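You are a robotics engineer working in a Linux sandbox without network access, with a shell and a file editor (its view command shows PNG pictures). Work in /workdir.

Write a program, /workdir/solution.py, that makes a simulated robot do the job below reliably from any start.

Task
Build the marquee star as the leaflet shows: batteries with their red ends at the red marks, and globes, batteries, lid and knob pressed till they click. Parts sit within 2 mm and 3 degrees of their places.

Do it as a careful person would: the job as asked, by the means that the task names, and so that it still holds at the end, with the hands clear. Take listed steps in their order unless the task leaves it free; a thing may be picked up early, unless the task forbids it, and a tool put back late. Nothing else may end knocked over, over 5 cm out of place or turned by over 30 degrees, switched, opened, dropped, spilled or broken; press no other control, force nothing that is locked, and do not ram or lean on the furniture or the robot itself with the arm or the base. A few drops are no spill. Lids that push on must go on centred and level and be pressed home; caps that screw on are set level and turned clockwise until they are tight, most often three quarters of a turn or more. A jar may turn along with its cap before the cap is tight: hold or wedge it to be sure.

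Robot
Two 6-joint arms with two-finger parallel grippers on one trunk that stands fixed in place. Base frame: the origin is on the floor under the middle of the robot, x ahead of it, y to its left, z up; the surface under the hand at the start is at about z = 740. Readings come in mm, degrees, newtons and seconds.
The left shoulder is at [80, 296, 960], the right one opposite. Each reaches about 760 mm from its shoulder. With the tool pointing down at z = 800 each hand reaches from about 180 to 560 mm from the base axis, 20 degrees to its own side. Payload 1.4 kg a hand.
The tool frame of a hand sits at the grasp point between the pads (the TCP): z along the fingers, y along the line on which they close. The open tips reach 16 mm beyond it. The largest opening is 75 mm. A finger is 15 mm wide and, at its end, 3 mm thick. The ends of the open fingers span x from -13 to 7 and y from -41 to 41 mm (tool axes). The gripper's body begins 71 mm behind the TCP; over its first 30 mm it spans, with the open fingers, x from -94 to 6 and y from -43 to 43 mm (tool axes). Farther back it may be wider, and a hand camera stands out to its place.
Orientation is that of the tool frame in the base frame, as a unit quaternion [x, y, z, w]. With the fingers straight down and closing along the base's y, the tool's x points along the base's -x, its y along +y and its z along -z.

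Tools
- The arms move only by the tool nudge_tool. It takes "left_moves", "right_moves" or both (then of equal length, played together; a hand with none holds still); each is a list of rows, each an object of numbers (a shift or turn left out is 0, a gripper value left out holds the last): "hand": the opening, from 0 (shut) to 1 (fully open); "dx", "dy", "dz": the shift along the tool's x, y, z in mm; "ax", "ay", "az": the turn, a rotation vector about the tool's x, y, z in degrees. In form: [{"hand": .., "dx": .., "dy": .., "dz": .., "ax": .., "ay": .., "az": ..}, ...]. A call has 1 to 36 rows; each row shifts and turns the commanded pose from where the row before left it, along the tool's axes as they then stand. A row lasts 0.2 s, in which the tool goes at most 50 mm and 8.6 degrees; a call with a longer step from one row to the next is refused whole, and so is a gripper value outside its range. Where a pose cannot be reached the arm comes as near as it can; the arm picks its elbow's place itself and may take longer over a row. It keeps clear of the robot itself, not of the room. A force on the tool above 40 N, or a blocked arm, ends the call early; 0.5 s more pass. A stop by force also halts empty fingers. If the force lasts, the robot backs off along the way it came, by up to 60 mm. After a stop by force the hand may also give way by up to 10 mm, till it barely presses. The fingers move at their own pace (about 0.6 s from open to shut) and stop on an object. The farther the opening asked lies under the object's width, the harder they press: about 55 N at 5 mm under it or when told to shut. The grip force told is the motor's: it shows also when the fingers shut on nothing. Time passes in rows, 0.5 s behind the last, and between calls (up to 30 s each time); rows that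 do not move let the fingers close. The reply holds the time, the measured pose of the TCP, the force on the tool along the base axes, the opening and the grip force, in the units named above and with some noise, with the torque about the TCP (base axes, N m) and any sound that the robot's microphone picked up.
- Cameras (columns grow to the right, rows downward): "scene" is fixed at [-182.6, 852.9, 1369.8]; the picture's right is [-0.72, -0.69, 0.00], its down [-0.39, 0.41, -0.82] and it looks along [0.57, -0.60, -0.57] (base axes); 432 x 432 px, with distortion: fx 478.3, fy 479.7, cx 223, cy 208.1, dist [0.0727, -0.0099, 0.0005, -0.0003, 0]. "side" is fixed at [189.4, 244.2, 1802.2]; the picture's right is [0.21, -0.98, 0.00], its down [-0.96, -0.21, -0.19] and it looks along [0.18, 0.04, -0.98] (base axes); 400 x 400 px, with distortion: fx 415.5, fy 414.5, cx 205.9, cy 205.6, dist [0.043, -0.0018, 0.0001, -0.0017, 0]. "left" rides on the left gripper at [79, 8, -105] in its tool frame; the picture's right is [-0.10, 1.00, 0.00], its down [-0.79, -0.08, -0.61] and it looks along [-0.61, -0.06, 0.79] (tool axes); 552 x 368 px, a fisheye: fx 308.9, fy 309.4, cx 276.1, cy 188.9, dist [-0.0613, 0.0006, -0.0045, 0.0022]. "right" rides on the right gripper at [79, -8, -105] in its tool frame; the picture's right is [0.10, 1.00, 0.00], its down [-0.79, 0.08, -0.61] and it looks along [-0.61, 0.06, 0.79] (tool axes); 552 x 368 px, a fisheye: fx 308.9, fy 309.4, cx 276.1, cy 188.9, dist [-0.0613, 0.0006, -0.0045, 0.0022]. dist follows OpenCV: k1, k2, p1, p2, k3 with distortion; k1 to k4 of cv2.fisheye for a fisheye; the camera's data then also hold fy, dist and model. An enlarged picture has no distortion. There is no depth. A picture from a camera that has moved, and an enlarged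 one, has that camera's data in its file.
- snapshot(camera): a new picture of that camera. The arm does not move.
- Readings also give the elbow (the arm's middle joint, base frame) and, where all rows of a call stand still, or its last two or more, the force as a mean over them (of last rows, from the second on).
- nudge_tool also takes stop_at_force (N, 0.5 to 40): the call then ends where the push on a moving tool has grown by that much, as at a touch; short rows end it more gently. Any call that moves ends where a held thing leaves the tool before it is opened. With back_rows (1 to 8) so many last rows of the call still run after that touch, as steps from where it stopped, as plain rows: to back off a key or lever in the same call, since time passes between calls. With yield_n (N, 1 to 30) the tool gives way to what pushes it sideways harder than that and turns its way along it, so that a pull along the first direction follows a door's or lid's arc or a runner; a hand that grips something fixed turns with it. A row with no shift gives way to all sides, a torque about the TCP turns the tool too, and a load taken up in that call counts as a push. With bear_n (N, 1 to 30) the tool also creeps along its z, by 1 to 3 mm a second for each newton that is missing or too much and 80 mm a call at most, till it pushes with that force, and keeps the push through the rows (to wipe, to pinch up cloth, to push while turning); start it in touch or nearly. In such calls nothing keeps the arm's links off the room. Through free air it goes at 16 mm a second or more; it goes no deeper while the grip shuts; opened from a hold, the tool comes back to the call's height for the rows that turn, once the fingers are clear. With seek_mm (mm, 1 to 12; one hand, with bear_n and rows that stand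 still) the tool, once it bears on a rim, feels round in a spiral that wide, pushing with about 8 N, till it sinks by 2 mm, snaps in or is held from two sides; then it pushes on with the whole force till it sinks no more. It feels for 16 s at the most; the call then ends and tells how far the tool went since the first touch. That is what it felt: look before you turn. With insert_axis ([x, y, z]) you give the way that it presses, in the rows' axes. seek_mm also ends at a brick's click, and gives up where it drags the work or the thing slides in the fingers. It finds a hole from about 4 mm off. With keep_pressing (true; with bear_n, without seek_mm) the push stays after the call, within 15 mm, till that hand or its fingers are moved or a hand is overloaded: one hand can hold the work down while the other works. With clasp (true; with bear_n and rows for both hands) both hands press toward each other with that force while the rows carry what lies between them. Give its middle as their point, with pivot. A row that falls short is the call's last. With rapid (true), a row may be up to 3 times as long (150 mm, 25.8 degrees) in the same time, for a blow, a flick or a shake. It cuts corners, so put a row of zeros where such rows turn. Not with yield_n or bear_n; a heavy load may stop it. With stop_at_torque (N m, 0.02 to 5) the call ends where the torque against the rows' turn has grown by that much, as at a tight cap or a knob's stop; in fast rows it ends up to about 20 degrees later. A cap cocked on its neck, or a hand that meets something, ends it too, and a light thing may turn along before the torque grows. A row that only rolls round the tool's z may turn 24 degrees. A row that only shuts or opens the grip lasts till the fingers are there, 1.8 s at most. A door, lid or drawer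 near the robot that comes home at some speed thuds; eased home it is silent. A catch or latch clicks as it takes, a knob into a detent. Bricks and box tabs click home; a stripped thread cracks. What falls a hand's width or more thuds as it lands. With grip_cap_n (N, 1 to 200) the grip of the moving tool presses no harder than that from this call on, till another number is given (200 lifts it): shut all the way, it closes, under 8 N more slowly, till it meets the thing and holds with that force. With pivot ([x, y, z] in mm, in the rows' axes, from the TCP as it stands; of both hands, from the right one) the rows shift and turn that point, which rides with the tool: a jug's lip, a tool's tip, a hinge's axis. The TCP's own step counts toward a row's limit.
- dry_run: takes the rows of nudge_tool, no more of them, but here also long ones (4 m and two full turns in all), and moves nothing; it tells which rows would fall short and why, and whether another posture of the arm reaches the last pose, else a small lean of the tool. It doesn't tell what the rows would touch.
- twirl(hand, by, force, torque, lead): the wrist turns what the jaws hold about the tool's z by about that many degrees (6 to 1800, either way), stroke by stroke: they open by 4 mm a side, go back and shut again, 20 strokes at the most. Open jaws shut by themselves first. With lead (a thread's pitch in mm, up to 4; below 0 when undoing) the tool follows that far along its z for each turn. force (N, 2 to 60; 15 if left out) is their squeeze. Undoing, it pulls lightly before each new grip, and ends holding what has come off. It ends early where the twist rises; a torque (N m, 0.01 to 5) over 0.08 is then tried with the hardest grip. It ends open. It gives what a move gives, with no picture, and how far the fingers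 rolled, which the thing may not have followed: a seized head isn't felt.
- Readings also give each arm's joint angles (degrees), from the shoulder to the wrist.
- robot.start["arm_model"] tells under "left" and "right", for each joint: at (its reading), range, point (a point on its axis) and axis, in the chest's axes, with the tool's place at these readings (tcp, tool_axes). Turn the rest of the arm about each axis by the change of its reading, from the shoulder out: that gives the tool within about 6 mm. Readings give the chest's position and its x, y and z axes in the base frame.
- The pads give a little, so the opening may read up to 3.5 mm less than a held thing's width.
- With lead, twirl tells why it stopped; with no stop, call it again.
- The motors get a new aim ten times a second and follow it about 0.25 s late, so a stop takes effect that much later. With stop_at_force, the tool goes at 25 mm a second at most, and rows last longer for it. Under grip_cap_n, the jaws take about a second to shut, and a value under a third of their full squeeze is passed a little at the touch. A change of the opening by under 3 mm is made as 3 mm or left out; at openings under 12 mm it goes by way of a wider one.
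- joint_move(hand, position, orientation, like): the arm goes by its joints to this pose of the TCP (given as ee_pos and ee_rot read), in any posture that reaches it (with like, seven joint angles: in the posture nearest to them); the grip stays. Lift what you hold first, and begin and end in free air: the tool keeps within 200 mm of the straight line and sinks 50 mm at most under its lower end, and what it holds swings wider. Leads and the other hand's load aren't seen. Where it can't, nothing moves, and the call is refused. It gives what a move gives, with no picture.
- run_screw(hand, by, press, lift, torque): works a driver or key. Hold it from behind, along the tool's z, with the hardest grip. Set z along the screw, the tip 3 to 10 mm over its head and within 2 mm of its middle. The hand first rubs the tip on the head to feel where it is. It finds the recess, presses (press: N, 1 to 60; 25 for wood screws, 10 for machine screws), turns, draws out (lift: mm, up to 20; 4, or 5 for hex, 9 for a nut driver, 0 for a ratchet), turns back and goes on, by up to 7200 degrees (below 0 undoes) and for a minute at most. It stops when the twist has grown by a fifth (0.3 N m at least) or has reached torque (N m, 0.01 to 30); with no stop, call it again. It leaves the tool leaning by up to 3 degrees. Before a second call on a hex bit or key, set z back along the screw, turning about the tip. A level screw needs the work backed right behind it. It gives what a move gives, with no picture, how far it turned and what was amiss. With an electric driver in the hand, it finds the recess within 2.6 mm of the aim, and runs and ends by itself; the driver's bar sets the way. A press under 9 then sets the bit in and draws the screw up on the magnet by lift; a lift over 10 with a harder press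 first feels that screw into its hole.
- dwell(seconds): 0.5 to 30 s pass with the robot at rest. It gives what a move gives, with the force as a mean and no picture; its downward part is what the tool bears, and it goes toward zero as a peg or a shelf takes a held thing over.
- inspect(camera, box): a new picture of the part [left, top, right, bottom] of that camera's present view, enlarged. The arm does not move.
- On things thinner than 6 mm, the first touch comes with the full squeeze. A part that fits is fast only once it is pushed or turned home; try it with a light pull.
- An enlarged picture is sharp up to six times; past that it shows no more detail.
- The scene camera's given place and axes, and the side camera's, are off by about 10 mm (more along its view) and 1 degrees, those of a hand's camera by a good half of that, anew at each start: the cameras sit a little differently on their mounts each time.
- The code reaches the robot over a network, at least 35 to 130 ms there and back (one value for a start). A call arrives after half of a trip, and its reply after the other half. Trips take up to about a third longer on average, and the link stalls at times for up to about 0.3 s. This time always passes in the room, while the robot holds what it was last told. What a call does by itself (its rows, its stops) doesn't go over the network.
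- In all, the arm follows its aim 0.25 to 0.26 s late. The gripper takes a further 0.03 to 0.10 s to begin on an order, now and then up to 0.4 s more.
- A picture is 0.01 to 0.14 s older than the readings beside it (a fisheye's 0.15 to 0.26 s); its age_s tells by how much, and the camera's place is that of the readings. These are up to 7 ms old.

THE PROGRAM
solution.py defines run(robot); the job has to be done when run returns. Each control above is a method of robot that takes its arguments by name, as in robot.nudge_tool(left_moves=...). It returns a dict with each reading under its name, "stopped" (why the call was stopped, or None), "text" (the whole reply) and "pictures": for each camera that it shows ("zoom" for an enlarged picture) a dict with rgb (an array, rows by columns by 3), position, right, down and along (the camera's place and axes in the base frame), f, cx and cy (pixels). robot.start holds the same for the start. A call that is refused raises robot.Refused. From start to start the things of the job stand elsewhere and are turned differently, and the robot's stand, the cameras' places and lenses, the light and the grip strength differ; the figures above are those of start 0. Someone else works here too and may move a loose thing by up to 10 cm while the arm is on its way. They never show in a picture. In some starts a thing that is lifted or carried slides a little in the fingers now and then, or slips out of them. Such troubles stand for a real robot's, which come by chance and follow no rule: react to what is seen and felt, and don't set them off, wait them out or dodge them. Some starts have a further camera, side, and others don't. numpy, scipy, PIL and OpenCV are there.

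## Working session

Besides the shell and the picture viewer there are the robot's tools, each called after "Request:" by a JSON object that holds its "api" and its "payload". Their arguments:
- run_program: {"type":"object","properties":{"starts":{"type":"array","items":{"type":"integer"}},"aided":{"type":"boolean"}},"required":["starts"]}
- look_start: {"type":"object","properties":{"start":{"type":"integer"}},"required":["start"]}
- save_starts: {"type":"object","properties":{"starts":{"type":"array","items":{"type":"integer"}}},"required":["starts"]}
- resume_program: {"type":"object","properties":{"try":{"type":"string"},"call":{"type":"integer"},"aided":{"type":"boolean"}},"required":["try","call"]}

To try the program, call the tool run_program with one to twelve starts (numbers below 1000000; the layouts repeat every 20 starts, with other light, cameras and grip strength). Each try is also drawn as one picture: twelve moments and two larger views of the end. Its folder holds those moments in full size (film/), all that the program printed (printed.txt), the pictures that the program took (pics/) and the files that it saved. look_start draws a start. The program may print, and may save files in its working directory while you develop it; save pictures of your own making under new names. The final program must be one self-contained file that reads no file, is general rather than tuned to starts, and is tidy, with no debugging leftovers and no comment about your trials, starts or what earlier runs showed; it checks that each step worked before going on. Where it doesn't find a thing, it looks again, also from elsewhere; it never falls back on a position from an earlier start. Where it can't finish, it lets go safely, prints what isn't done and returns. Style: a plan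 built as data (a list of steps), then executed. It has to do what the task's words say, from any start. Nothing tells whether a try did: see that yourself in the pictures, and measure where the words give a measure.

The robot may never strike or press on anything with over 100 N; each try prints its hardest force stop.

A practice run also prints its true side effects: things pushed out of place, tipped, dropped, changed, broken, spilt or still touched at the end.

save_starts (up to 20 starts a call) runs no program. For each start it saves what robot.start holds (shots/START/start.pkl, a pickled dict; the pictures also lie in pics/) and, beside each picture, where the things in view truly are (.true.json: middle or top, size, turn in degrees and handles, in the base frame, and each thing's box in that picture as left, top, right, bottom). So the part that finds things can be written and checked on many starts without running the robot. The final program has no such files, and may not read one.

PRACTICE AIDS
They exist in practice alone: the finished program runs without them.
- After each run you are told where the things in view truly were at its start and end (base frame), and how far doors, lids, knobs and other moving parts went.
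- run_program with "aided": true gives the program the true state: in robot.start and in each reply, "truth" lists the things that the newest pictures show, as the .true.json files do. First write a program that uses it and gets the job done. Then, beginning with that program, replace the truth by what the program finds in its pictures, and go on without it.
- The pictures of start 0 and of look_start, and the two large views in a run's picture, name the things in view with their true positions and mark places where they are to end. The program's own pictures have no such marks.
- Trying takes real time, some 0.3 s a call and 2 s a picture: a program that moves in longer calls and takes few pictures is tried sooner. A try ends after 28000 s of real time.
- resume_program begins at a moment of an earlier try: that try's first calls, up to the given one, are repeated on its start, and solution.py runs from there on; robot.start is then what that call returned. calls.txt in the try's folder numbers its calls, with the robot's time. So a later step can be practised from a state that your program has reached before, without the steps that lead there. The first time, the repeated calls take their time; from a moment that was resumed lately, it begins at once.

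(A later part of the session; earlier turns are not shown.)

View /workdir/runs/002_start0/pics/001_zoom.png

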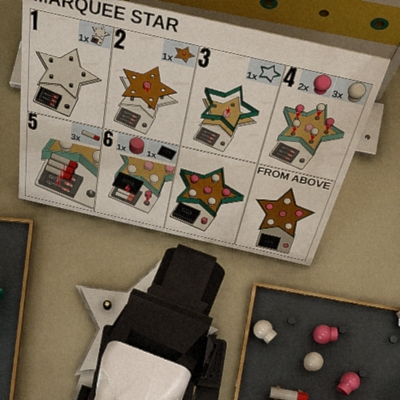

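View /workdir/runs/002_start0/pics/002_zoom.png

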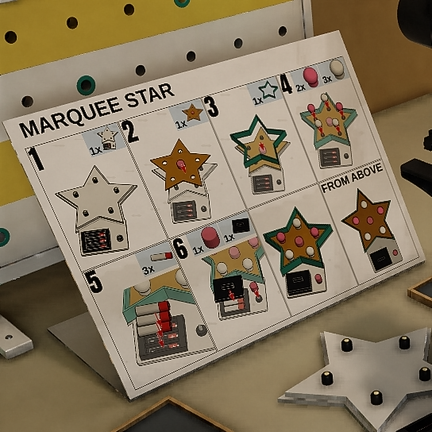

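View /workdir/runs/002_start0/pics/003_zoom.png

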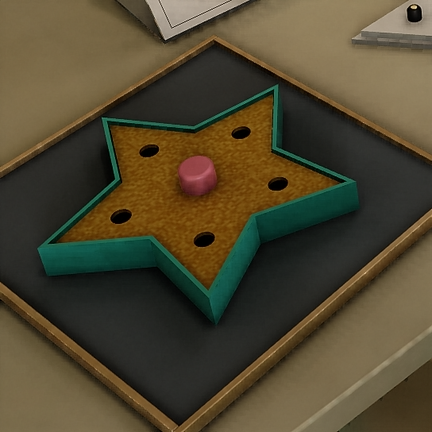

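View /workdir/runs/002_start0/pics/004_zoom.png

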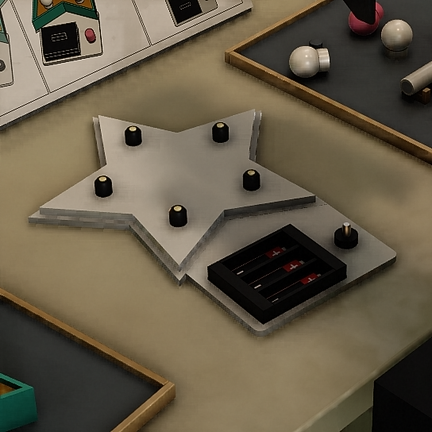

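View /workdir/runs/002_start0/pics/006_zoom.png

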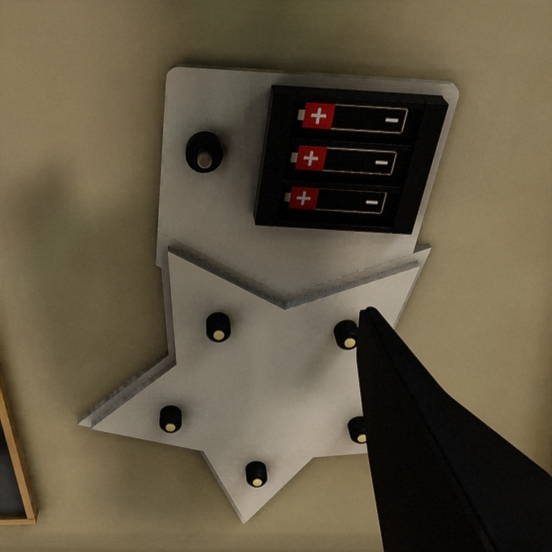

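View /workdir/runs/002_start0/pics/007_zoom.png

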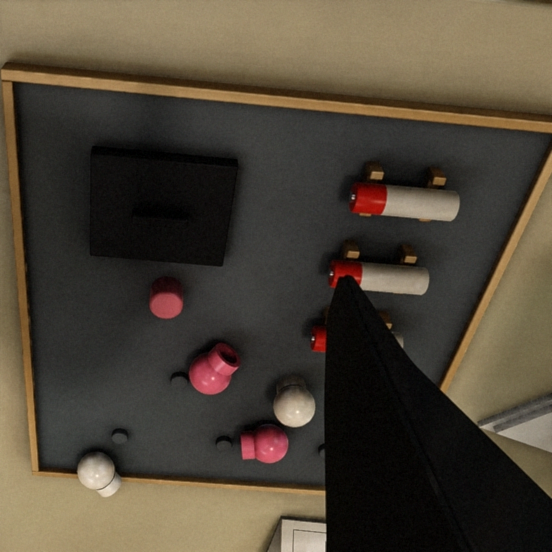

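View /workdir/runs/002_start0/film.png

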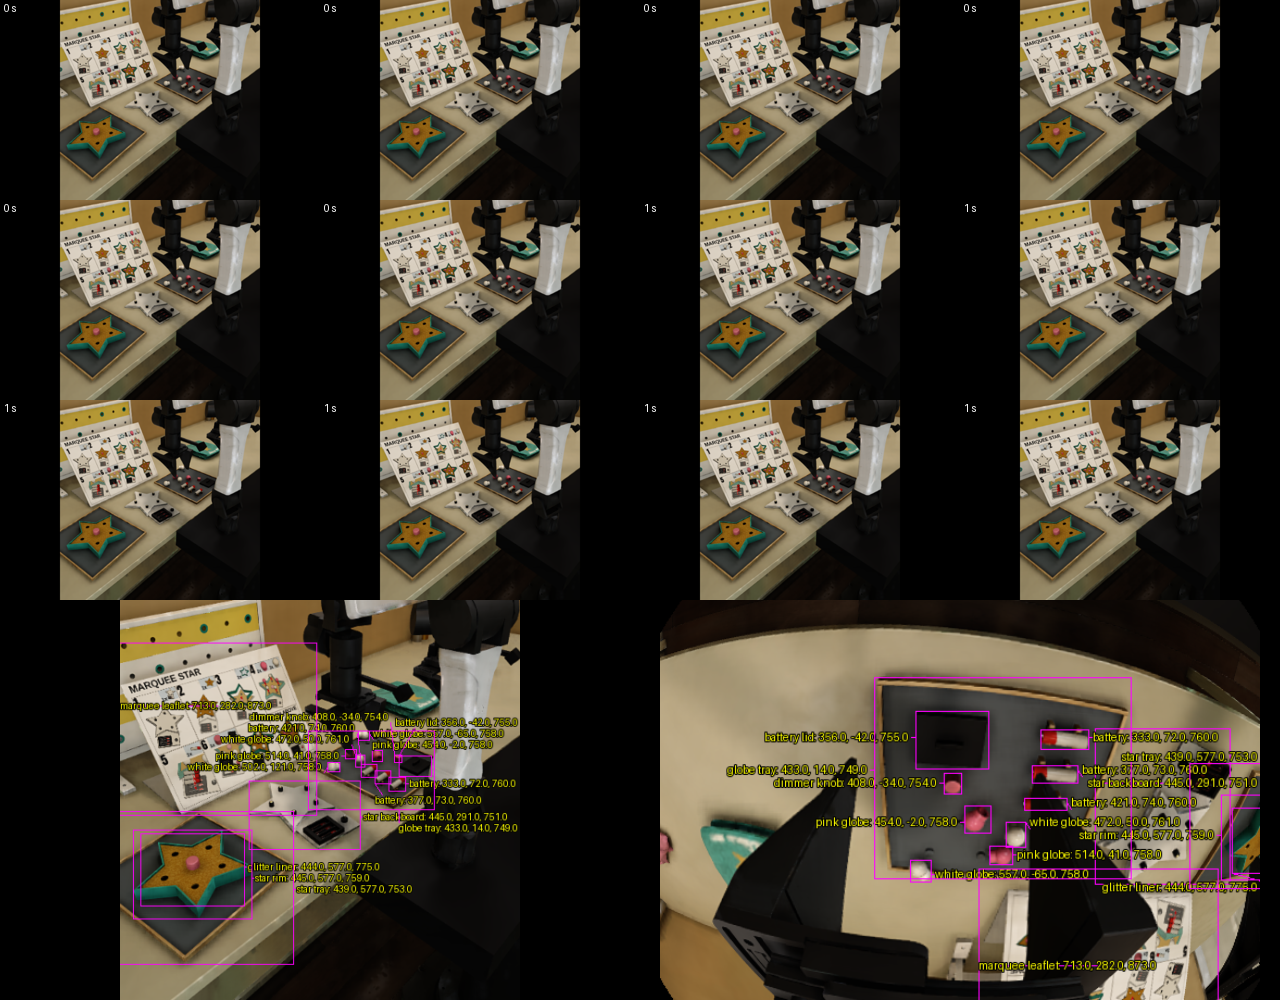

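```bash
cd /workdir; cat > survey.py <<'EOF'
import pickle, json, numpy as np, cv2
for s in range(20):
    d=pickle.load(open(f'shots/{s}/start.pkl','rb'))
    th={}
    for cam in ['scene','left','right','side']:
        try: t=json.load(open(f'shots/{s}/pics/000_{cam}.true.json'))
        except: continue
        for x in t['things']:
            th[(x['name'],tuple(x['centre']))]=x
    print('START',s,list(d['pictures']), d['left_ee_pos'], d['right_ee_pos'], d['pictures']['scene']['position'], d['chest position'])
    for k,x in th.items():
        print('   ',x['name'],x['centre'],x['size'],x['yaw'],x['tilt'],x['foot_top_z'])
EOF
python3 survey.py | head -c 29000
```

```text
START 0 ['scene', 'right', 'left', 'side'] [307.7, 245.3, 956.8] [269.2, -48.6, 956.4] [-182.6  852.9 1369.8] [-0.0, 0.0, 960.0]
    star backboard [445.0, 291.0, 751.0] [206.0, 268.0, 22.0] -96.0 0 [740.0, 762.0]
    glitter liner [444.0, 577.0, 775.0] [189.0, 180.0, 19.0] -83.0 0 [766.0, 785.0]
    star rim [445.0, 577.0, 759.0] [205.0, 195.0, 26.0] -83.0 0 [746.0, 772.0]
    white globe [502.0, 121.0, 758.0] [25.0, 24.0, 30.0] 145.0 90 [746.0, 770.0]
    pink globe [514.0, 41.0, 758.0] [25.0, 24.0, 30.0] -167.0 90 [746.0, 770.0]
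    white globe [557.0, -65.0, 758.0] [25.0, 24.0, 30.0] -52.0 95 [745.0, 772.0]
    white globe [472.0, 50.0, 761.0] [25.0, 24.0, 30.0] -89.0 0 [746.0, 775.0]
    pink globe [454.0, -2.0, 758.0] [25.0, 24.0, 30.0] 62.0 90 [746.0, 770.0]
    battery [333.0, 72.0, 760.0] [50.0, 14.0, 14.0] -89.0 9 [752.0, 768.0]
    battery [377.0, 73.0, 760.0] [50.0, 14.0, 14.0] -89.0 9 [752.0, 768.0]
    battery [421.0, 74.0, 760.0] [50.0, 14.0, 14.0] -89.0 9 [752.0, 768.0]
    battery lid [356.0, -42.0, 755.0] [70.0, 57.0, 18.0] -89.0 0 [746.0, 764.0]
    dimmer knob [408.0, -34.0, 754.0] [18.0, 18.0, 16.0] -69.0 0 [746.0, 762.0]
    globe tray [433.0, 14.0, 749.0] [260.0, 280.0, 18.0] -89.0 0 [740.0, 758.0]
    star tray [439.0, 577.0, 753.0] [260.0, 280.0, 26.0] -83.0 0 [740.0, 766.0]
    marquee leaflet [713.0, 282.0, 873.0] [420.0, 193.0, 265.0] -92.0 0 [740.0, 1005.0]
START 1 ['scene', 'right', 'left', 'side'] [310.9, 118.6, 994.8] [282.2, -173.9, 1019.4] [   2.9  919.7 1365.2] [-0.1, 0.0, 959.9]
    star backboard [324.0, 160.0, 751.0] [206.0, 268.0, 22.0] -97.0 0 [740.0, 762.0]
    glitter liner [326.0, 454.0, 778.0] [189.0, 180.0, 19.0] -90.0 6 [757.0, 799.0]
    star rim [309.0, 460.0, 759.0] [205.0, 195.0, 26.0] 54.0 0 [746.0, 772.0]
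    white globe [469.0, -4.0, 752.0] [25.0, 24.0, 30.0] -16.0 90 [740.0, 764.0]
    pink globe [423.0, -192.0, 761.0] [25.0, 24.0, 30.0] -98.0 0 [746.0, 775.0]
    white globe [426.0, -255.0, 758.0] [25.0, 24.0, 30.0] 151.0 93 [746.0, 771.0]
    white globe [411.0, -135.0, 758.0] [25.0, 24.0, 30.0] -60.0 90 [746.0, 770.0]
    pink globe [363.0, -219.0, 761.0] [25.0, 24.0, 30.0] -98.0 0 [746.0, 775.0]
    battery [239.0, -106.0, 760.0] [50.0, 14.0, 14.0] -98.0 9 [752.0, 768.0]
    battery [282.0, -112.0, 760.0] [50.0, 14.0, 14.0] -98.0 9 [752.0, 768.0]
    battery [326.0, -118.0, 760.0] [50.0, 14.0, 14.0] -98.0 9 [752.0, 768.0]
    battery lid [244.0, -188.0, 755.0] [70.0, 57.0, 18.0] -111.0 0 [746.0, 764.0]
    dimmer knob [261.0, -261.0, 754.0] [18.0, 18.0, 16.0] 8.0 0 [746.0, 762.0]
    globe tray [328.0, -179.0, 749.0] [260.0, 280.0, 18.0] -98.0 0 [740.0, 758.0]
    marquee leaflet [644.0, 127.0, 873.0] [420.0, 193.0, 265.0] -87.0 0 [740.0, 1005.0]
    star tray [334.0, 451.0, 753.0] [260.0, 280.0, 26.0] -78.0 0 [740.0, 766.0]
START 2 ['scene', 'right', 'left', 'side'] [314.5, 109.9, 957.3] [320.8, -229.2, 956.8] [ 574.7 -659.5 1455.2] [0.1, -0.0, 960.0]
    star backboard [458.0, 93.0, 751.0] [206.0, 268.0, 22.0] -94.0 0 [740.0, 762.0]
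    glitter liner [430.0, 366.0, 775.0] [189.0, 180.0, 19.0] -97.0 0 [766.0, 785.0]
    star rim [431.0, 366.0, 759.0] [205.0, 195.0, 26.0] -97.0 0 [746.0, 772.0]
    white globe [502.0, -97.0, 758.0] [25.0, 24.0, 30.0] 119.0 90 [746.0, 770.0]
    pink globe [509.0, -123.0, 758.0] [25.0, 24.0, 30.0] -59.0 90 [741.0, 775.0]
    white globe [566.0, -335.0, 752.0] [25.0, 24.0, 30.0] -103.0 90 [740.0, 764.0]
    white globe [485.0, -145.0, 761.0] [25.0, 24.0, 30.0] -86.0 0 [746.0, 775.0]
    pink globe [489.0, -215.0, 761.0] [25.0, 24.0, 30.0] -86.0 0 [746.0, 775.0]
    battery [345.0, -129.0, 760.0] [50.0, 14.0, 14.0] -86.0 9 [752.0, 768.0]
    battery [389.0, -126.0, 760.0] [50.0, 14.0, 14.0] -86.0 9 [752.0, 768.0]
    battery [433.0, -123.0, 760.0] [50.0, 14.0, 14.0] -86.0 9 [752.0, 768.0]
    battery lid [359.0, -221.0, 755.0] [70.0, 57.0, 18.0] -50.0 0 [746.0, 764.0]
    dimmer knob [427.0, -216.0, 754.0] [18.0, 18.0, 16.0] 171.0 0 [746.0, 762.0]
    globe tray [447.0, -183.0, 749.0] [260.0, 280.0, 18.0] -86.0 0 [740.0, 758.0]
    star tray [426.0, 366.0, 753.0] [260.0, 280.0, 26.0] -97.0 0 [740.0, 766.0]
    marquee leaflet [747.0, 80.0, 873.0] [420.0, 193.0, 265.0] -84.0 0 [740.0, 1005.0]
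START 3 ['scene', 'right', 'left', 'side'] [320.9, 92.2, 957.9] [354.6, -173.2, 956.4] [ 246.5 -719.  1389. ] [0.1, -0.0, 960.1]
    star backboard [468.0, 95.0, 751.0] [206.0, 268.0, 22.0] -90.0 0 [740.0, 762.0]
    glitter liner [477.0, 374.0, 781.0] [189.0, 180.0, 19.0] -77.0 0 [772.0, 791.0]
    star rim [489.0, 380.0, 759.0] [205.0, 195.0, 26.0] -124.0 0 [746.0, 772.0]
    white globe [608.0, -108.0, 758.0] [25.0, 24.0, 30.0] 151.0 90 [746.0, 770.0]
    pink globe [589.0, -163.0, 758.0] [25.0, 24.0, 30.0] 88.0 90 [746.0, 770.0]
    white globe [565.0, -358.0, 753.0] [25.0, 24.0, 30.0] -13.0 130 [732.0, 774.0]
    white globe [553.0, -105.0, 758.0] [25.0, 24.0, 30.0] 138.0 90 [746.0, 770.0]
    pink globe [528.0, -205.0, 758.0] [25.0, 24.0, 30.0] -132.0 90 [746.0, 770.0]
    battery [396.0, -135.0, 760.0] [50.0, 14.0, 14.0] -90.0 9 [752.0, 768.0]
    battery [440.0, -135.0, 760.0] [50.0, 14.0, 14.0] -90.0 9 [752.0, 768.0]
    battery [484.0, -135.0, 760.0] [50.0, 14.0, 14.0] -90.0 9 [752.0, 768.0]
    battery lid [404.0, -233.0, 755.0] [70.0, 57.0, 18.0] 14.0 0 [746.0, 764.0]
    dimmer knob [472.0, -222.0, 754.0] [18.0, 18.0, 16.0] 98.0 0 [746.0, 762.0]
    globe tray [495.0, -195.0, 749.0] [260.0, 280.0, 18.0] -90.0 0 [740.0, 758.0]
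    star tray [474.0, 374.0, 753.0] [260.0, 280.0, 26.0] -82.0 0 [740.0, 766.0]
    marquee leaflet [757.0, 88.0, 873.0] [420.0, 193.0, 265.0] -89.0 0 [740.0, 1005.0]
START 4 ['scene', 'right', 'left', 'side'] [378.2, 216.4, 958.2] [319.9, -91.3, 958.0] [ 142.5  959.  1416. ] [-0.1, 0.0, 960.0]
    star backboard [446.0, 240.0, 751.0] [206.0, 268.0, 22.0] -90.0 0 [740.0, 762.0]
    glitter liner [436.0, 532.0, 775.0] [189.0, 180.0, 19.0] -101.0 0 [766.0, 785.0]
    star rim [436.0, 532.0, 759.0] [205.0, 195.0, 26.0] -101.0 0 [746.0, 772.0]
    white globe [492.0, 0.0, 758.0] [25.0, 24.0, 30.0] -103.0 90 [741.0, 775.0]
    pink globe [547.0, -9.0, 758.0] [25.0, 24.0, 30.0] -163.0 90 [746.0, 770.0]
    white globe [535.0, -163.0, 758.0] [25.0, 24.0, 30.0] 102.0 90 [746.0, 770.0]
    white globe [471.0, -38.0, 761.0] [25.0, 24.0, 30.0] -88.0 0 [746.0, 775.0]
    pink globe [473.0, -108.0, 761.0] [25.0, 24.0, 30.0] -88.0 0 [746.0, 775.0]
    battery [331.0, -17.0, 760.0] [50.0, 14.0, 14.0] -88.0 9 [752.0, 768.0]
    battery [375.0, -15.0, 760.0] [50.0, 14.0, 14.0] -88.0 9 [752.0, 768.0]
    battery [419.0, -14.0, 760.0] [50.0, 14.0, 14.0] -88.0 9 [752.0, 768.0]
    battery lid [355.0, -131.0, 755.0] [70.0, 57.0, 18.0] -88.0 0 [746.0, 764.0]
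    dimmer knob [450.0, -151.0, 754.0] [18.0, 18.0, 16.0] -88.0 0 [746.0, 762.0]
    globe tray [432.0, -74.0, 749.0] [260.0, 280.0, 18.0] -88.0 0 [740.0, 758.0]
    marquee leaflet [737.0, 241.0, 873.0] [420.0, 193.0, 265.0] -94.0 0 [740.0, 1005.0]
    star tray [431.0, 533.0, 753.0] [260.0, 280.0, 26.0] -101.0 0 [740.0, 766.0]
START 5 ['scene', 'right', 'left', 'side'] [326.2, 76.3, 957.2] [289.4, -163.9, 977.1] [ 774.1 -479.7 1604.5] [0.0, 0.1, 960.1]
    star backboard [353.0, 127.0, 751.0] [206.0, 268.0, 22.0] -89.0 0 [740.0, 762.0]
    glitter liner [380.0, 448.0, 775.0] [189.0, 180.0, 19.0] -87.0 0 [766.0, 785.0]
    star rim [381.0, 448.0, 759.0] [205.0, 195.0, 26.0] -87.0 0 [746.0, 772.0]
    white globe [482.0, -61.0, 759.0] [25.0, 24.0, 30.0] -147.0 97 [745.0, 772.0]
    pink globe [561.0, -174.0, 752.0] [25.0, 24.0, 30.0] 2.0 90 [737.0, 767.0]
    white globe [512.0, -393.0, 752.0] [25.0, 24.0, 30.0] 83.0 90 [735.0, 769.0]
    white globe [404.0, -137.0, 758.0] [25.0, 24.0, 30.0] -161.0 90 [746.0, 770.0]
    pink globe [446.0, -203.0, 758.0] [25.0, 24.0, 30.0] 99.0 90 [744.0, 773.0]
    battery [296.0, -85.0, 760.0] [50.0, 14.0, 14.0] -90.0 9 [752.0, 768.0]
    battery [340.0, -85.0, 760.0] [50.0, 14.0, 14.0] -90.0 9 [752.0, 768.0]
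    battery [384.0, -85.0, 760.0] [50.0, 14.0, 14.0] -90.0 9 [752.0, 768.0]
    battery lid [317.0, -200.0, 755.0] [70.0, 57.0, 18.0] -90.0 0 [746.0, 764.0]
    dimmer knob [381.0, -243.0, 754.0] [18.0, 18.0, 16.0] -116.0 0 [746.0, 762.0]
    globe tray [395.0, -145.0, 749.0] [260.0, 280.0, 18.0] -90.0 0 [740.0, 758.0]
    marquee leaflet [693.0, 136.0, 873.0] [420.0, 193.0, 265.0] -98.0 0 [740.0, 1005.0]
    star tray [376.0, 447.0, 753.0] [260.0, 280.0, 26.0] -87.0 0 [740.0, 766.0]
START 6 ['scene', 'right', 'left', 'side'] [264.0, 73.6, 980.3] [340.4, -199.8, 982.3] [ 106.7 1016.9 1673. ] [0.1, -0.1, 959.9]
    star backboard [511.0, 83.0, 751.0] [206.0, 268.0, 22.0] -85.0 0 [740.0, 762.0]
    glitter liner [450.0, 387.0, 781.0] [189.0, 180.0, 19.0] -72.0 0 [772.0, 791.0]
    star rim [437.0, 365.0, 759.0] [205.0, 195.0, 26.0] 71.0 0 [746.0, 772.0]
    white globe [561.0, -114.0, 761.0] [25.0, 24.0, 30.0] -79.0 0 [746.0, 775.0]
    pink globe [545.0, -189.0, 758.0] [25.0, 24.0, 30.0] 29.0 90 [746.0, 770.0]
    white globe [616.0, -233.0, 759.0] [25.0, 24.0, 30.0] -134.0 96 [745.0, 772.0]
    white globe [514.0, -135.0, 758.0] [25.0, 24.0, 30.0] 57.0 90 [746.0, 770.0]
    pink globe [495.0, -291.0, 758.0] [25.0, 24.0, 30.0] 141.0 90 [746.0, 770.0]
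    battery [373.0, -160.0, 760.0] [50.0, 14.0, 14.0] -79.0 9 [752.0, 768.0]
    battery [416.0, -152.0, 760.0] [50.0, 14.0, 14.0] -79.0 9 [752.0, 768.0]
    battery [459.0, -143.0, 760.0] [50.0, 14.0, 14.0] -79.0 9 [752.0, 768.0]
    battery lid [406.0, -263.0, 755.0] [70.0, 57.0, 18.0] 87.0 0 [746.0, 764.0]
    dimmer knob [465.0, -239.0, 754.0] [18.0, 18.0, 16.0] -115.0 0 [746.0, 762.0]
    globe tray [481.0, -200.0, 749.0] [260.0, 280.0, 18.0] -79.0 0 [740.0, 758.0]
    star tray [461.0, 377.0, 753.0] [260.0, 280.0, 26.0] -91.0 0 [740.0, 766.0]
START 7 ['scene', 'right', 'left', 'side'] [285.4, 274.5, 956.3] [270.9, -41.4, 957.2] [ 812.4 -271.6 1481.2] [-0.0, -0.0, 960.0]
    star backboard [454.0, 292.0, 751.0] [206.0, 268.0, 22.0] -80.0 0 [740.0, 762.0]
    glitter liner [438.0, 594.0, 781.0] [189.0, 180.0, 19.0] -83.0 0 [772.0, 791.0]
    star rim [395.0, 580.0, 759.0] [205.0, 195.0, 26.0] 169.0 0 [746.0, 772.0]
    white globe [529.0, 69.0, 758.0] [25.0, 24.0, 30.0] -58.0 90 [746.0, 770.0]
    pink globe [576.0, 26.0, 758.0] [25.0, 24.0, 30.0] -7.0 90 [746.0, 770.0]
    white globe [572.0, -76.0, 758.0] [25.0, 24.0, 30.0] 15.0 90 [746.0, 770.0]
    white globe [488.0, 124.0, 758.0] [25.0, 24.0, 30.0] -34.0 95 [745.0, 772.0]
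    pink globe [469.0, -16.0, 758.0] [25.0, 24.0, 30.0] -34.0 90 [746.0, 770.0]
    battery [360.0, 75.0, 760.0] [50.0, 14.0, 14.0] -91.0 9 [752.0, 768.0]
    battery [404.0, 75.0, 760.0] [50.0, 14.0, 14.0] -91.0 9 [752.0, 768.0]
    battery [448.0, 74.0, 760.0] [50.0, 14.0, 14.0] -91.0 9 [752.0, 768.0]
    battery lid [379.0, -40.0, 755.0] [70.0, 57.0, 18.0] -91.0 0 [746.0, 764.0]
    dimmer knob [433.0, -78.0, 754.0] [18.0, 18.0, 16.0] -45.0 0 [746.0, 762.0]
    globe tray [458.0, 13.0, 749.0] [260.0, 280.0, 18.0] -91.0 0 [740.0, 758.0]
    star tray [416.0, 596.0, 753.0] [260.0, 280.0, 26.0] -91.0 0 [740.0, 766.0]
START 8 ['scene', 'right', 'left', 'side'] [317.4, 235.3, 1026.3] [290.8, -417.0, 978.3] [  23.8 -423.  1655.1] [-0.2, 0.0, 960.0]
    star backboard [498.0, 290.0, 751.0] [206.0, 268.0, 22.0] -90.0 0 [740.0, 762.0]
    glitter liner [462.0, 555.0, 775.0] [189.0, 180.0, 19.0] -91.0 0 [766.0, 785.0]
    star rim [462.0, 555.0, 759.0] [205.0, 195.0, 26.0] -91.0 0 [746.0, 772.0]
    white globe [607.0, 36.0, 758.0] [25.0, 24.0, 30.0] 83.0 90 [746.0, 770.0]
    pink globe [579.0, -3.0, 761.0] [25.0, 24.0, 30.0] -95.0 0 [746.0, 775.0]
    white globe [543.0, -76.0, 758.0] [25.0, 24.0, 30.0] -154.0 90 [746.0, 770.0]
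    white globe [531.0, 21.0, 758.0] [25.0, 24.0, 30.0] 154.0 90 [746.0, 770.0]
    pink globe [488.0, -24.0, 758.0] [25.0, 24.0, 30.0] -104.0 90 [746.0, 770.0]
    battery [391.0, 75.0, 760.0] [50.0, 14.0, 14.0] -95.0 9 [752.0, 768.0]
    battery [435.0, 71.0, 760.0] [50.0, 14.0, 14.0] -95.0 9 [752.0, 768.0]
    battery [479.0, 67.0, 760.0] [50.0, 14.0, 14.0] -95.0 9 [752.0, 768.0]
    battery lid [402.0, -42.0, 755.0] [70.0, 57.0, 18.0] -95.0 0 [746.0, 764.0]
    dimmer knob [470.0, -68.0, 754.0] [18.0, 18.0, 16.0] -95.0 0 [746.0, 762.0]
    globe tray [484.0, 6.0, 749.0] [260.0, 280.0, 18.0] -95.0 0 [740.0, 758.0]
    folded teal t-shirt [680.0, -354.0, 771.0] [189.0, 229.0, 21.0] -89.0 0 [761.0, 782.0]
    star tray [457.0, 555.0, 753.0] [260.0, 280.0, 26.0] -91.0 0 [740.0, 766.0]
START 9 ['scene', 'right', 'left', 'side'] [311.5, 117.8, 957.1] [262.5, -464.2, 955.3] [ 700.5 -603.6 1547. ] [0.1, -0.1, 959.9]
    star backboard [367.0, 160.0, 751.0] [206.0, 268.0, 22.0] -95.0 0 [740.0, 762.0]
    glitter liner [388.0, 444.0, 775.0] [189.0, 180.0, 19.0] -81.0 0 [766.0, 785.0]
    star rim [388.0, 444.0, 759.0] [205.0, 195.0, 26.0] -81.0 0 [746.0, 772.0]
    white globe [463.0, -26.0, 758.0] [25.0, 24.0, 30.0] -92.0 90 [746.0, 770.0]
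    pink globe [482.0, -98.0, 758.0] [25.0, 24.0, 30.0] 84.0 90 [746.0, 770.0]
    white globe [464.0, -182.0, 758.0] [25.0, 24.0, 30.0] -29.0 90 [746.0, 770.0]
    white globe [438.0, -99.0, 761.0] [25.0, 24.0, 30.0] -89.0 0 [746.0, 775.0]
    pink globe [434.0, -225.0, 758.0] [25.0, 24.0, 30.0] -7.0 90 [746.0, 770.0]
    battery [299.0, -75.0, 760.0] [50.0, 14.0, 14.0] -89.0 9 [752.0, 768.0]
    battery [343.0, -75.0, 760.0] [50.0, 14.0, 14.0] -89.0 9 [752.0, 768.0]
    battery [387.0, -74.0, 760.0] [50.0, 14.0, 14.0] -89.0 9 [752.0, 768.0]
    battery lid [313.0, -166.0, 755.0] [70.0, 57.0, 18.0] -54.0 0 [746.0, 764.0]
    dimmer knob [394.0, -131.0, 754.0] [18.0, 18.0, 16.0] 86.0 0 [746.0, 762.0]
    globe tray [398.0, -134.0, 749.0] [260.0, 280.0, 18.0] -89.0 0 [740.0, 758.0]
    folded teal t-shirt [580.0, -505.0, 771.0] [189.0, 229.0, 21.0] -89.0 0 [761.0, 782.0]
    folded teal t-shirt [590.0, -501.0, 750.0] [189.0, 229.0, 21.0] -91.0 0 [738.0, 762.0]
START 10 ['scene', 'right', 'left', 'side'] [287.9, 168.9, 998.6] [307.6, -126.4, 957.2] [ 811.7  714.8 1457.4] [0.1, -0.0, 960.0]
    star backboard [421.0, 180.0, 751.0] [206.0, 268.0, 22.0] -93.0 0 [740.0, 762.0]
    glitter liner [390.0, 449.0, 781.0] [189.0, 180.0, 19.0] -80.0 0 [772.0, 791.0]
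    star rim [368.0, 474.0, 759.0] [205.0, 195.0, 26.0] 14.0 0 [746.0, 772.0]
    white globe [498.0, -8.0, 758.0] [25.0, 24.0, 30.0] 79.0 90 [746.0, 770.0]
    pink globe [486.0, -108.0, 761.0] [25.0, 24.0, 30.0] -94.0 0 [746.0, 775.0]
    white globe [459.0, -187.0, 758.0] [25.0, 24.0, 30.0] -91.0 90 [744.0, 773.0]
    white globe [446.0, -36.0, 758.0] [25.0, 24.0, 30.0] 141.0 90 [746.0, 770.0]
    pink globe [445.0, -110.0, 758.0] [25.0, 24.0, 30.0] 89.0 90 [746.0, 770.0]
    battery [296.0, -36.0, 760.0] [50.0, 14.0, 14.0] -94.0 9 [752.0, 768.0]
    battery [340.0, -38.0, 760.0] [50.0, 14.0, 14.0] -94.0 9 [752.0, 768.0]
    battery [384.0, -41.0, 760.0] [50.0, 14.0, 14.0] -94.0 9 [752.0, 768.0]
    battery lid [310.0, -152.0, 755.0] [70.0, 57.0, 18.0] -94.0 0 [746.0, 764.0]
    dimmer knob [389.0, -126.0, 754.0] [18.0, 18.0, 16.0] 87.0 0 [746.0, 762.0]
    globe tray [391.0, -102.0, 749.0] [260.0, 280.0, 18.0] -94.0 0 [740.0, 758.0]
    star tray [385.0, 447.0, 753.0] [260.0, 280.0, 26.0] -87.0 0 [740.0, 766.0]
    marquee leaflet [690.0, 180.0, 873.0] [420.0, 193.0, 265.0] -88.0 0 [740.0, 1005.0]
START 11 ['scene', 'right', 'left', 'side'] [269.1, 51.8, 1000.0] [328.8, -219.5, 982.7] [  50.4  826.7 1368.1] [-0.2, -0.0, 960.1]
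    star backboard [420.0, 49.0, 751.0] [206.0, 268.0, 22.0] -98.0 0 [740.0, 762.0]
    glitter liner [439.0, 369.0, 781.0] [189.0, 180.0, 19.0] -103.0 0 [772.0, 791.0]
    star rim [410.0, 365.0, 759.0] [205.0, 195.0, 26.0] 80.0 0 [746.0, 772.0]
    white globe [542.0, -136.0, 758.0] [25.0, 24.0, 30.0] -139.0 90 [746.0, 770.0]
    pink globe [530.0, -226.0, 761.0] [25.0, 24.0, 30.0] -90.0 0 [746.0, 775.0]
    white globe [595.0, -309.0, 752.0] [25.0, 24.0, 30.0] -30.0 90 [740.0, 764.0]
    white globe [481.0, -160.0, 758.0] [25.0, 24.0, 30.0] 139.0 90 [746.0, 770.0]
    pink globe [494.0, -286.0, 758.0] [25.0, 24.0, 30.0] -133.0 90 [746.0, 770.0]
    battery [336.0, -165.0, 760.0] [50.0, 14.0, 14.0] -90.0 9 [752.0, 768.0]
    battery [380.0, -165.0, 760.0] [50.0, 14.0, 14.0] -90.0 9 [752.0, 768.0]
    battery [424.0, -165.0, 760.0] [50.0, 14.0, 14.0] -90.0 9 [752.0, 768.0]
    battery lid [359.0, -294.0, 755.0] [70.0, 57.0, 18.0] -102.0 0 [746.0, 764.0]
    dimmer knob [432.0, -322.0, 754.0] [18.0, 18.0, 16.0] -109.0 0 [746.0, 762.0]
    globe tray [435.0, -225.0, 749.0] [260.0, 280.0, 18.0] -90.0 0 [740.0, 758.0]
    star tray [435.0, 372.0, 753.0] [260.0, 280.0, 26.0] -103.0 0 [740.0, 766.0]
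START 12 ['scene', 'right', 'left', 'side'] [338.5, 204.0, 957.6] [264.9, -74.3, 1016.8] [ 152.9  987.8 1426.8] [-0.0, 0.1, 960.0]
    star backboard [472.0, 264.0, 751.0] [206.0, 268.0, 22.0] -92.0 0 [740.0, 762.0]
    glitter liner [444.0, 597.0, 781.0] [189.0, 180.0, 19.0] -36.0 0 [772.0, 791.0]
    star rim [476.0, 526.0, 759.0] [205.0, 195.0, 26.0] 147.0 0 [746.0, 772.0]
    white globe [551.0, 76.0, 759.0] [25.0, 24.0, 30.0] -46.0 96 [745.0, 772.0]
    pink globe [605.0, -14.0, 758.0] [25.0, 24.0, 30.0] -24.0 90 [746.0, 770.0]
    white globe [570.0, -63.0, 758.0] [25.0, 24.0, 30.0] -29.0 90 [746.0, 770.0]
    white globe [521.0, 31.0, 758.0] [25.0, 24.0, 30.0] -64.0 90 [746.0, 770.0]
    pink globe [513.0, -21.0, 758.0] [25.0, 24.0, 30.0] 87.0 90 [746.0, 770.0]
    battery [384.0, 11.0, 760.0] [50.0, 14.0, 14.0] -87.0 9 [752.0, 768.0]
    battery [428.0, 13.0, 760.0] [50.0, 14.0, 14.0] -87.0 9 [752.0, 768.0]
    battery [472.0, 15.0, 760.0] [50.0, 14.0, 14.0] -87.0 9 [752.0, 768.0]
    battery lid [411.0, -103.0, 755.0] [70.0, 57.0, 18.0] -87.0 0 [746.0, 764.0]
    dimmer knob [501.0, -121.0, 754.0] [18.0, 18.0, 16.0] 6.0 0 [746.0, 762.0]
    globe tray [486.0, -44.0, 749.0] [260.0, 280.0, 18.0] -87.0 0 [740.0, 758.0]
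    star tray [462.0, 545.0, 753.0] [260.0, 280.0, 26.0] -89.0 0 [740.0, 766.0]
START 13 ['scene', 'right', 'left', 'side'] [295.8, 163.0, 996.9] [292.2, -157.7, 1023.5] [ 819.  -347.1 1479.8] [-0.0, -0.0, 959.9]
    star backboard [355.0, 201.0, 751.0] [206.0, 268.0, 22.0] -89.0 0 [740.0, 762.0]
    glitter liner [365.0, 452.0, 781.0] [189.0, 180.0, 19.0] -104.0 0 [772.0, 791.0]
    star rim [371.0, 510.0, 759.0] [205.0, 195.0, 26.0] -11.0 0 [746.0, 772.0]
    white globe [509.0, -61.0, 758.0] [25.0, 24.0, 30.0] -19.0 90 [746.0, 770.0]
    pink globe [490.0, -105.0, 758.0] [25.0, 24.0, 30.0] 151.0 90 [746.0, 770.0]
    white globe [547.0, -162.0, 752.0] [25.0, 24.0, 30.0] -138.0 90 [740.0, 764.0]
    white globe [438.0, -41.0, 758.0] [25.0, 24.0, 30.0] 29.0 90 [746.0, 770.0]
    pink globe [433.0, -227.0, 758.0] [25.0, 24.0, 30.0] 113.0 90 [746.0, 770.0]
    battery [295.0, -71.0, 760.0] [50.0, 14.0, 14.0] -91.0 9 [752.0, 768.0]
    battery [339.0, -71.0, 760.0] [50.0, 14.0, 14.0] -91.0 9 [752.0, 768.0]
    battery [383.0, -72.0, 760.0] [50.0, 14.0, 14.0] -91.0 9 [752.0, 768.0]
    battery lid [314.0, -186.0, 755.0] [70.0, 57.0, 18.0] -91.0 0 [746.0, 764.0]
    dimmer knob [381.0, -196.0, 754.0] [18.0, 18.0, 16.0] 37.0 0 [746.0, 762.0]
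    globe tray [393.0, -132.0, 749.0] [260.0, 280.0, 18.0] -91.0 0 [740.0, 758.0]
    star tray [361.0, 481.0, 753.0] [260.0, 280.0, 26.0] -89.0 0 [740.0, 766.0]
    marquee leaflet [685.0, 184.0, 873.0] [420.0, 193.0, 265.0] -93.0 0 [740.0, 1005.0]
START 14 ['scene', 'right', 'left', 'side'] [348.0, 185.9, 956.7] [319.5, -92.8, 957.1] [-123.9  847.9 1432.3] [0.1, -0.2, 960.1]
    star backboard [444.0, 233.0, 751.0] [206.0, 268.0, 22.0] -88.0 0 [740.0, 762.0]
    glitter liner [452.0, 520.0, 781.0] [189.0, 180.0, 19.0] -58.0 0 [772.0, 791.0]
    star rim [467.0, 529.0, 759.0] [205.0, 195.0, 26.0] -170.0 0 [746.0, 772.0]
    white globe [561.0, 29.0, 758.0] [25.0, 24.0, 30.0] -157.0 90 [746.0, 770.0]
    pink globe [540.0, -25.0, 761.0] [25.0, 24.0, 30.0] -85.0 0 [746.0, 775.0]
    white globe [616.0, -185.0, 752.0] [25.0, 24.0, 30.0] 74.0 90 [740.0, 764.0]
    white globe [491.0, -20.0, 758.0] [25.0, 24.0, 30.0] 30.0 90 [746.0, 770.0]
    pink globe [482.0, -97.0, 758.0] [25.0, 24.0, 30.0] -101.0 90 [746.0, 770.0]
    battery [342.0, 19.0, 760.0] [50.0, 14.0, 14.0] -85.0 9 [752.0, 768.0]
    battery [386.0, 23.0, 760.0] [50.0, 14.0, 14.0] -85.0 9 [752.0, 768.0]
    battery [430.0, 26.0, 760.0] [50.0, 14.0, 14.0] -85.0 9 [752.0, 768.0]
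    battery lid [372.0, -94.0, 755.0] [70.0, 57.0, 18.0] -85.0 0 [746.0, 764.0]
    dimmer knob [450.0, -51.0, 754.0] [18.0, 18.0, 16.0] 111.0 0 [746.0, 762.0]
    globe tray [445.0, -33.0, 749.0] [260.0, 280.0, 18.0] -85.0 0 [740.0, 758.0]
    marquee leaflet [721.0, 221.0, 873.0] [420.0, 193.0, 265.0] -88.0 0 [740.0, 1005.0]
    star tray [442.0, 524.0, 753.0] [260.0, 280.0, 26.0] -94.0 0 [740.0, 766.0]
START 15 ['scene', 'right', 'left', 'side'] [252.1, 100.5, 1007.2] [309.5, -117.8, 956.8] [ 185.3  772.4 1442.7] [-0.0, 0.0, 960.1]
    star backboard [450.0, 130.0, 751.0] [206.0, 268.0, 22.0] -90.0 0 [740.0, 762.0]
    glitter liner [442.0, 382.0, 775.0] [189.0, 180.0, 19.0] -89.0 0 [766.0, 785.0]
    star rim [443.0, 382.0, 759.0] [205.0, 195.0, 26.0] -89.0 0 [746.0, 772.0]
    white globe [526.0, -12.0, 758.0] [25.0, 24.0, 30.0] 130.0 90 [746.0, 770.0]
    pink globe [532.0, -85.0, 758.0] [25.0, 24.0, 30.0] 9.0 90 [746.0, 770.0]
    white globe [631.0, -160.0, 752.0] [25.0, 24.0, 30.0] -173.0 90 [735.0, 770.0]
    white globe [449.0, -52.0, 758.0] [25.0, 24.0, 30.0] -48.0 90 [742.0, 774.0]
    pink globe [479.0, -227.0, 758.0] [25.0, 24.0, 30.0] 41.0 90 [746.0, 770.0]
    battery [336.0, -68.0, 760.0] [50.0, 14.0, 14.0] -88.0 9 [752.0, 768.0]
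    battery [380.0, -67.0, 760.0] [50.0, 14.0, 14.0] -88.0 9 [752.0, 768.0]
    battery [424.0, -65.0, 760.0] [50.0, 14.0, 14.0] -88.0 9 [752.0, 768.0]
    battery lid [361.0, -182.0, 755.0] [70.0, 57.0, 18.0] -88.0 0 [746.0, 764.0]
    dimmer knob [423.0, -144.0, 754.0] [18.0, 18.0, 16.0] -88.0 0 [746.0, 762.0]
    globe tray [437.0, -125.0, 749.0] [260.0, 280.0, 18.0] -88.0 0 [740.0, 758.0]
    star tray [437.0, 382.0, 753.0] [260.0, 280.0, 26.0] -89.0 0 [740.0, 766.0]
START 16 ['scene', 'right', 'left', 'side'] [305.4, 135.6, 957.6] [358.2, -164.8, 957.2] [ 809.5 -789.3 1517.5] [0.0, -0.2, 960.1]
    star backboard [296.0, 168.0, 751.0] [206.0, 268.0, 22.0] -91.0 0 [740.0, 762.0]
    glitter liner [333.0, 464.0, 775.0] [189.0, 180.0, 19.0] -98.0 0 [766.0, 785.0]
    star rim [333.0, 464.0, 759.0] [205.0, 195.0, 26.0] -98.0 0 [746.0, 772.0]
    white globe [403.0, -19.0, 758.0] [25.0, 24.0, 30.0] 83.0 90 [746.0, 770.0]
    pink globe [451.0, -126.0, 759.0] [25.0, 24.0, 30.0] -118.0 97 [745.0, 772.0]
    white globe [404.0, -228.0, 758.0] [25.0, 24.0, 30.0] 86.0 90 [746.0, 770.0]
    white globe [374.0, -73.0, 761.0] [25.0, 24.0, 30.0] -98.0 0 [746.0, 775.0]
    pink globe [374.0, -114.0, 758.0] [25.0, 24.0, 30.0] 98.0 90 [746.0, 770.0]
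    battery [240.0, -28.0, 760.0] [50.0, 14.0, 14.0] -98.0 9 [752.0, 768.0]
    battery [284.0, -35.0, 760.0] [50.0, 14.0, 14.0] -98.0 9 [752.0, 768.0]
    battery [327.0, -41.0, 760.0] [50.0, 14.0, 14.0] -98.0 9 [752.0, 768.0]
    battery lid [271.0, -144.0, 755.0] [70.0, 57.0, 18.0] 57.0 0 [746.0, 764.0]
    dimmer knob [316.0, -216.0, 754.0] [18.0, 18.0, 16.0] 85.0 0 [746.0, 762.0]
    globe tray [329.0, -102.0, 749.0] [260.0, 280.0, 18.0] -98.0 0 [740.0, 758.0]
    marquee leaflet [637.0, 173.0, 873.0] [420.0, 193.0, 265.0] -90.0 0 [740.0, 1005.0]
    star tray [328.0, 465.0, 753.0] [260.0, 280.0, 26.0] -98.0 0 [740.0, 766.0]
START 17 ['scene', 'right', 'left', 'side'] [319.1, 272.9, 956.8] [289.3, -416.1, 955.3] [ 435.4 -531.3 1650.2] [-0.1, 0.0, 960.0]
    star backboard [320.0, 223.0, 751.0] [206.0, 268.0, 22.0] -94.0 0 [740.0, 762.0]
    glitter liner [315.0, 502.0, 775.0] [189.0, 180.0, 19.0] -88.0 0 [766.0, 785.0]
    star rim [316.0, 502.0, 759.0] [205.0, 195.0, 26.0] -88.0 0 [746.0, 772.0]
    white globe [462.0, 69.0, 758.0] [25.0, 24.0, 30.0] 72.0 90 [746.0, 770.0]
    pink globe [513.0, -46.0, 752.0] [25.0, 24.0, 30.0] -155.0 90 [737.0, 767.0]
    white globe [533.0, -120.0, 752.0] [25.0, 24.0, 30.0] 121.0 78 [737.0, 767.0]
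    white globe [397.0, 16.0, 758.0] [25.0, 24.0, 30.0] 93.0 90 [746.0, 770.0]
    pink globe [392.0, -37.0, 758.0] [25.0, 24.0, 30.0] 77.0 90 [746.0, 770.0]
    battery [246.0, 15.0, 760.0] [50.0, 14.0, 14.0] -90.0 9 [752.0, 768.0]
    battery [290.0, 15.0, 760.0] [50.0, 14.0, 14.0] -90.0 9 [752.0, 768.0]
    battery [334.0, 15.0, 760.0] [50.0, 14.0, 14.0] -90.0 9 [752.0, 768.0]
    battery lid [257.0, -94.0, 755.0] [70.0, 57.0, 18.0] 101.0 0 [746.0, 764.0]
    dimmer knob [323.0, -104.0, 754.0] [18.0, 18.0, 16.0] 51.0 0 [746.0, 762.0]
    folded teal t-shirt [530.0, -404.0, 771.0] [189.0, 229.0, 21.0] -89.0 0 [761.0, 782.0]
    star tray [311.0, 501.0, 753.0] [260.0, 280.0, 26.0] -88.0 0 [740.0, 766.0]
    folded teal t-shirt [540.0, -400.0, 750.0] [189.0, 229.0, 21.0] -91.0 0 [738.0, 762.0]
START 18 ['scene', 'right', 'left', 'side'] [295.0, 155.2, 979.2] [318.9, -96.3, 957.0] [ 782.3 -384.9 1483.9] [-0.1, 0.1, 960.1]
    star backboard [364.0, 195.0, 751.0] [206.0, 268.0, 22.0] -85.0 0 [740.0, 762.0]
    glitter liner [376.0, 487.0, 781.0] [189.0, 180.0, 19.0] -98.0 0 [772.0, 791.0]
    star rim [346.0, 500.0, 759.0] [205.0, 195.0, 26.0] 153.0 0 [746.0, 772.0]
    white globe [493.0, -5.0, 758.0] [25.0, 24.0, 30.0] 121.0 90 [746.0, 770.0]
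    pink globe [571.0, -151.0, 752.0] [25.0, 24.0, 30.0] 53.0 78 [737.0, 767.0]
    white globe [494.0, -211.0, 758.0] [25.0, 24.0, 30.0] 156.0 90 [746.0, 770.0]
    white globe [430.0, -23.0, 758.0] [25.0, 24.0, 30.0] 85.0 90 [746.0, 770.0]
    pink globe [429.0, -112.0, 758.0] [25.0, 24.0, 30.0] 2.0 90 [746.0, 770.0]
    battery [294.0, -27.0, 760.0] [50.0, 14.0, 14.0] -96.0 9 [752.0, 768.0]
    battery [338.0, -32.0, 760.0] [50.0, 14.0, 14.0] -96.0 9 [752.0, 768.0]
    battery [382.0, -36.0, 760.0] [50.0, 14.0, 14.0] -96.0 9 [752.0, 768.0]
    battery lid [302.0, -143.0, 755.0] [70.0, 57.0, 18.0] -96.0 0 [746.0, 764.0]
    dimmer knob [370.0, -171.0, 754.0] [18.0, 18.0, 16.0] -96.0 0 [746.0, 762.0]
    globe tray [386.0, -97.0, 749.0] [260.0, 280.0, 18.0] -96.0 0 [740.0, 758.0]
    marquee leaflet [667.0, 182.0, 873.0] [420.0, 193.0, 265.0] -87.0 0 [740.0, 1005.0]
    star tray [372.0, 494.0, 753.0] [260.0, 280.0, 26.0] -92.0 0 [740.0, 766.0]
START 19 ['scene', 'right', 'left', 'side'] [268.3, 54.4, 956.9] [318.8, -232.1, 956.6] [ 707.8 -362.4 1580.7] [-0.2, 0.2, 960.2]
    star backboard [441.0, 69.0, 751.0] [206.0, 268.0, 22.0] -86.0 0 [740.0, 762.0]
    glitter liner [441.0, 350.0, 775.0] [189.0, 180.0, 19.0] -88.0 0 [766.0, 785.0]
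    star rim [441.0, 350.0, 759.0] [205.0, 195.0, 26.0] -88.0 0 [746.0, 772.0]
    white globe [537.0, -103.0, 758.0] [25.0, 24.0, 30.0] 89.0 90 [746.0, 770.0]
    pink globe [528.0, -199.0, 761.0] [25.0, 24.0, 30.0] -84.0 0 [746.0, 775.0]
    white globe [523.0, -250.0, 758.0] [25.0, 24.0, 30.0] 46.0 90 [746.0, 770.0]
    white globe [454.0, -133.0, 758.0] [25.0, 24.0, 30.0] -107.0 90 [746.0, 770.0]
    pink globe [429.0, -231.0, 758.0] [25.0, 24.0, 30.0] 7.0 90 [746.0, 770.0]
    battery [329.0, -160.0, 760.0] [50.0, 14.0, 14.0] -84.0 9 [752.0, 768.0]
    battery [372.0, -155.0, 760.0] [50.0, 14.0, 14.0] -84.0 9 [752.0, 768.0]
    battery [416.0, -150.0, 760.0] [50.0, 14.0, 14.0] -84.0 9 [752.0, 768.0]
    battery lid [335.0, -246.0, 755.0] [70.0, 57.0, 18.0] 92.0 0 [746.0, 764.0]
    dimmer knob [403.0, -302.0, 754.0] [18.0, 18.0, 16.0] 26.0 0 [746.0, 762.0]
    globe tray [433.0, -209.0, 749.0] [260.0, 280.0, 18.0] -84.0 0 [740.0, 758.0]
    star tray [436.0, 349.0, 753.0] [260.0, 280.0, 26.0] -88.0 0 [740.0, 766.0]
```

```bash
cd /workdir; mkdir -p v; cat > mont.py <<'EOF'
import sys, cv2, numpy as np
def mont(files, out, cols, w=None, labels=None):
    ims=[cv2.imread(f) if isinstance(f,str) else f for f in files]
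    if w: ims=[cv2.resize(i,(w,int(i.shape[0]*w/i.shape[1])),interpolation=cv2.INTER_AREA if w<i.shape[1] else cv2.INTER_CUBIC) for i in ims]
    H=max(i.shape[0] for i in ims); W=max(i.shape[1] for i in ims)
    rows=(len(ims)+cols-1)//cols
    M=np.zeros((rows*H,cols*W,3),np.uint8)
    for k,i in enumerate(ims):
        r,c=divmod(k,cols); M[r*H:r*H+i.shape[0],c*W:c*W+i.shape[1]]=i
        lab=labels[k] if labels else (files[k].split('/')[-1][:-4] if isinstance(files[k],str) else str(k))
        cv2.putText(M,lab,(c*W+3,r*H+14),cv2.FONT_HERSHEY_SIMPLEX,0.5,(0,255,255),1,cv2.LINE_AA)
    cv2.imwrite(out,M)
if __name__=='__main__':
    mont(sys.argv[4:],sys.argv[1],int(sys.argv[2]),int(sys.argv[3]) or None)
EOF
python3 -c "
from mont import mont
mont([f'shots/{s}/pics/000_side.png' for s in range(20)],'v/side.png',5,labels=[str(s) for s in range(20)])
mont([f'shots/{s}/pics/000_scene.png' for s in range(20)],'v/scene.png',5,400,labels=[str(s) for s in range(20)])
mont([f'shots/{s}/pics/000_left.png' for s in range(20)],'v/left.png',4,500,labels=[str(s) for s in range(20)])
"
```

```text
(no output)
```

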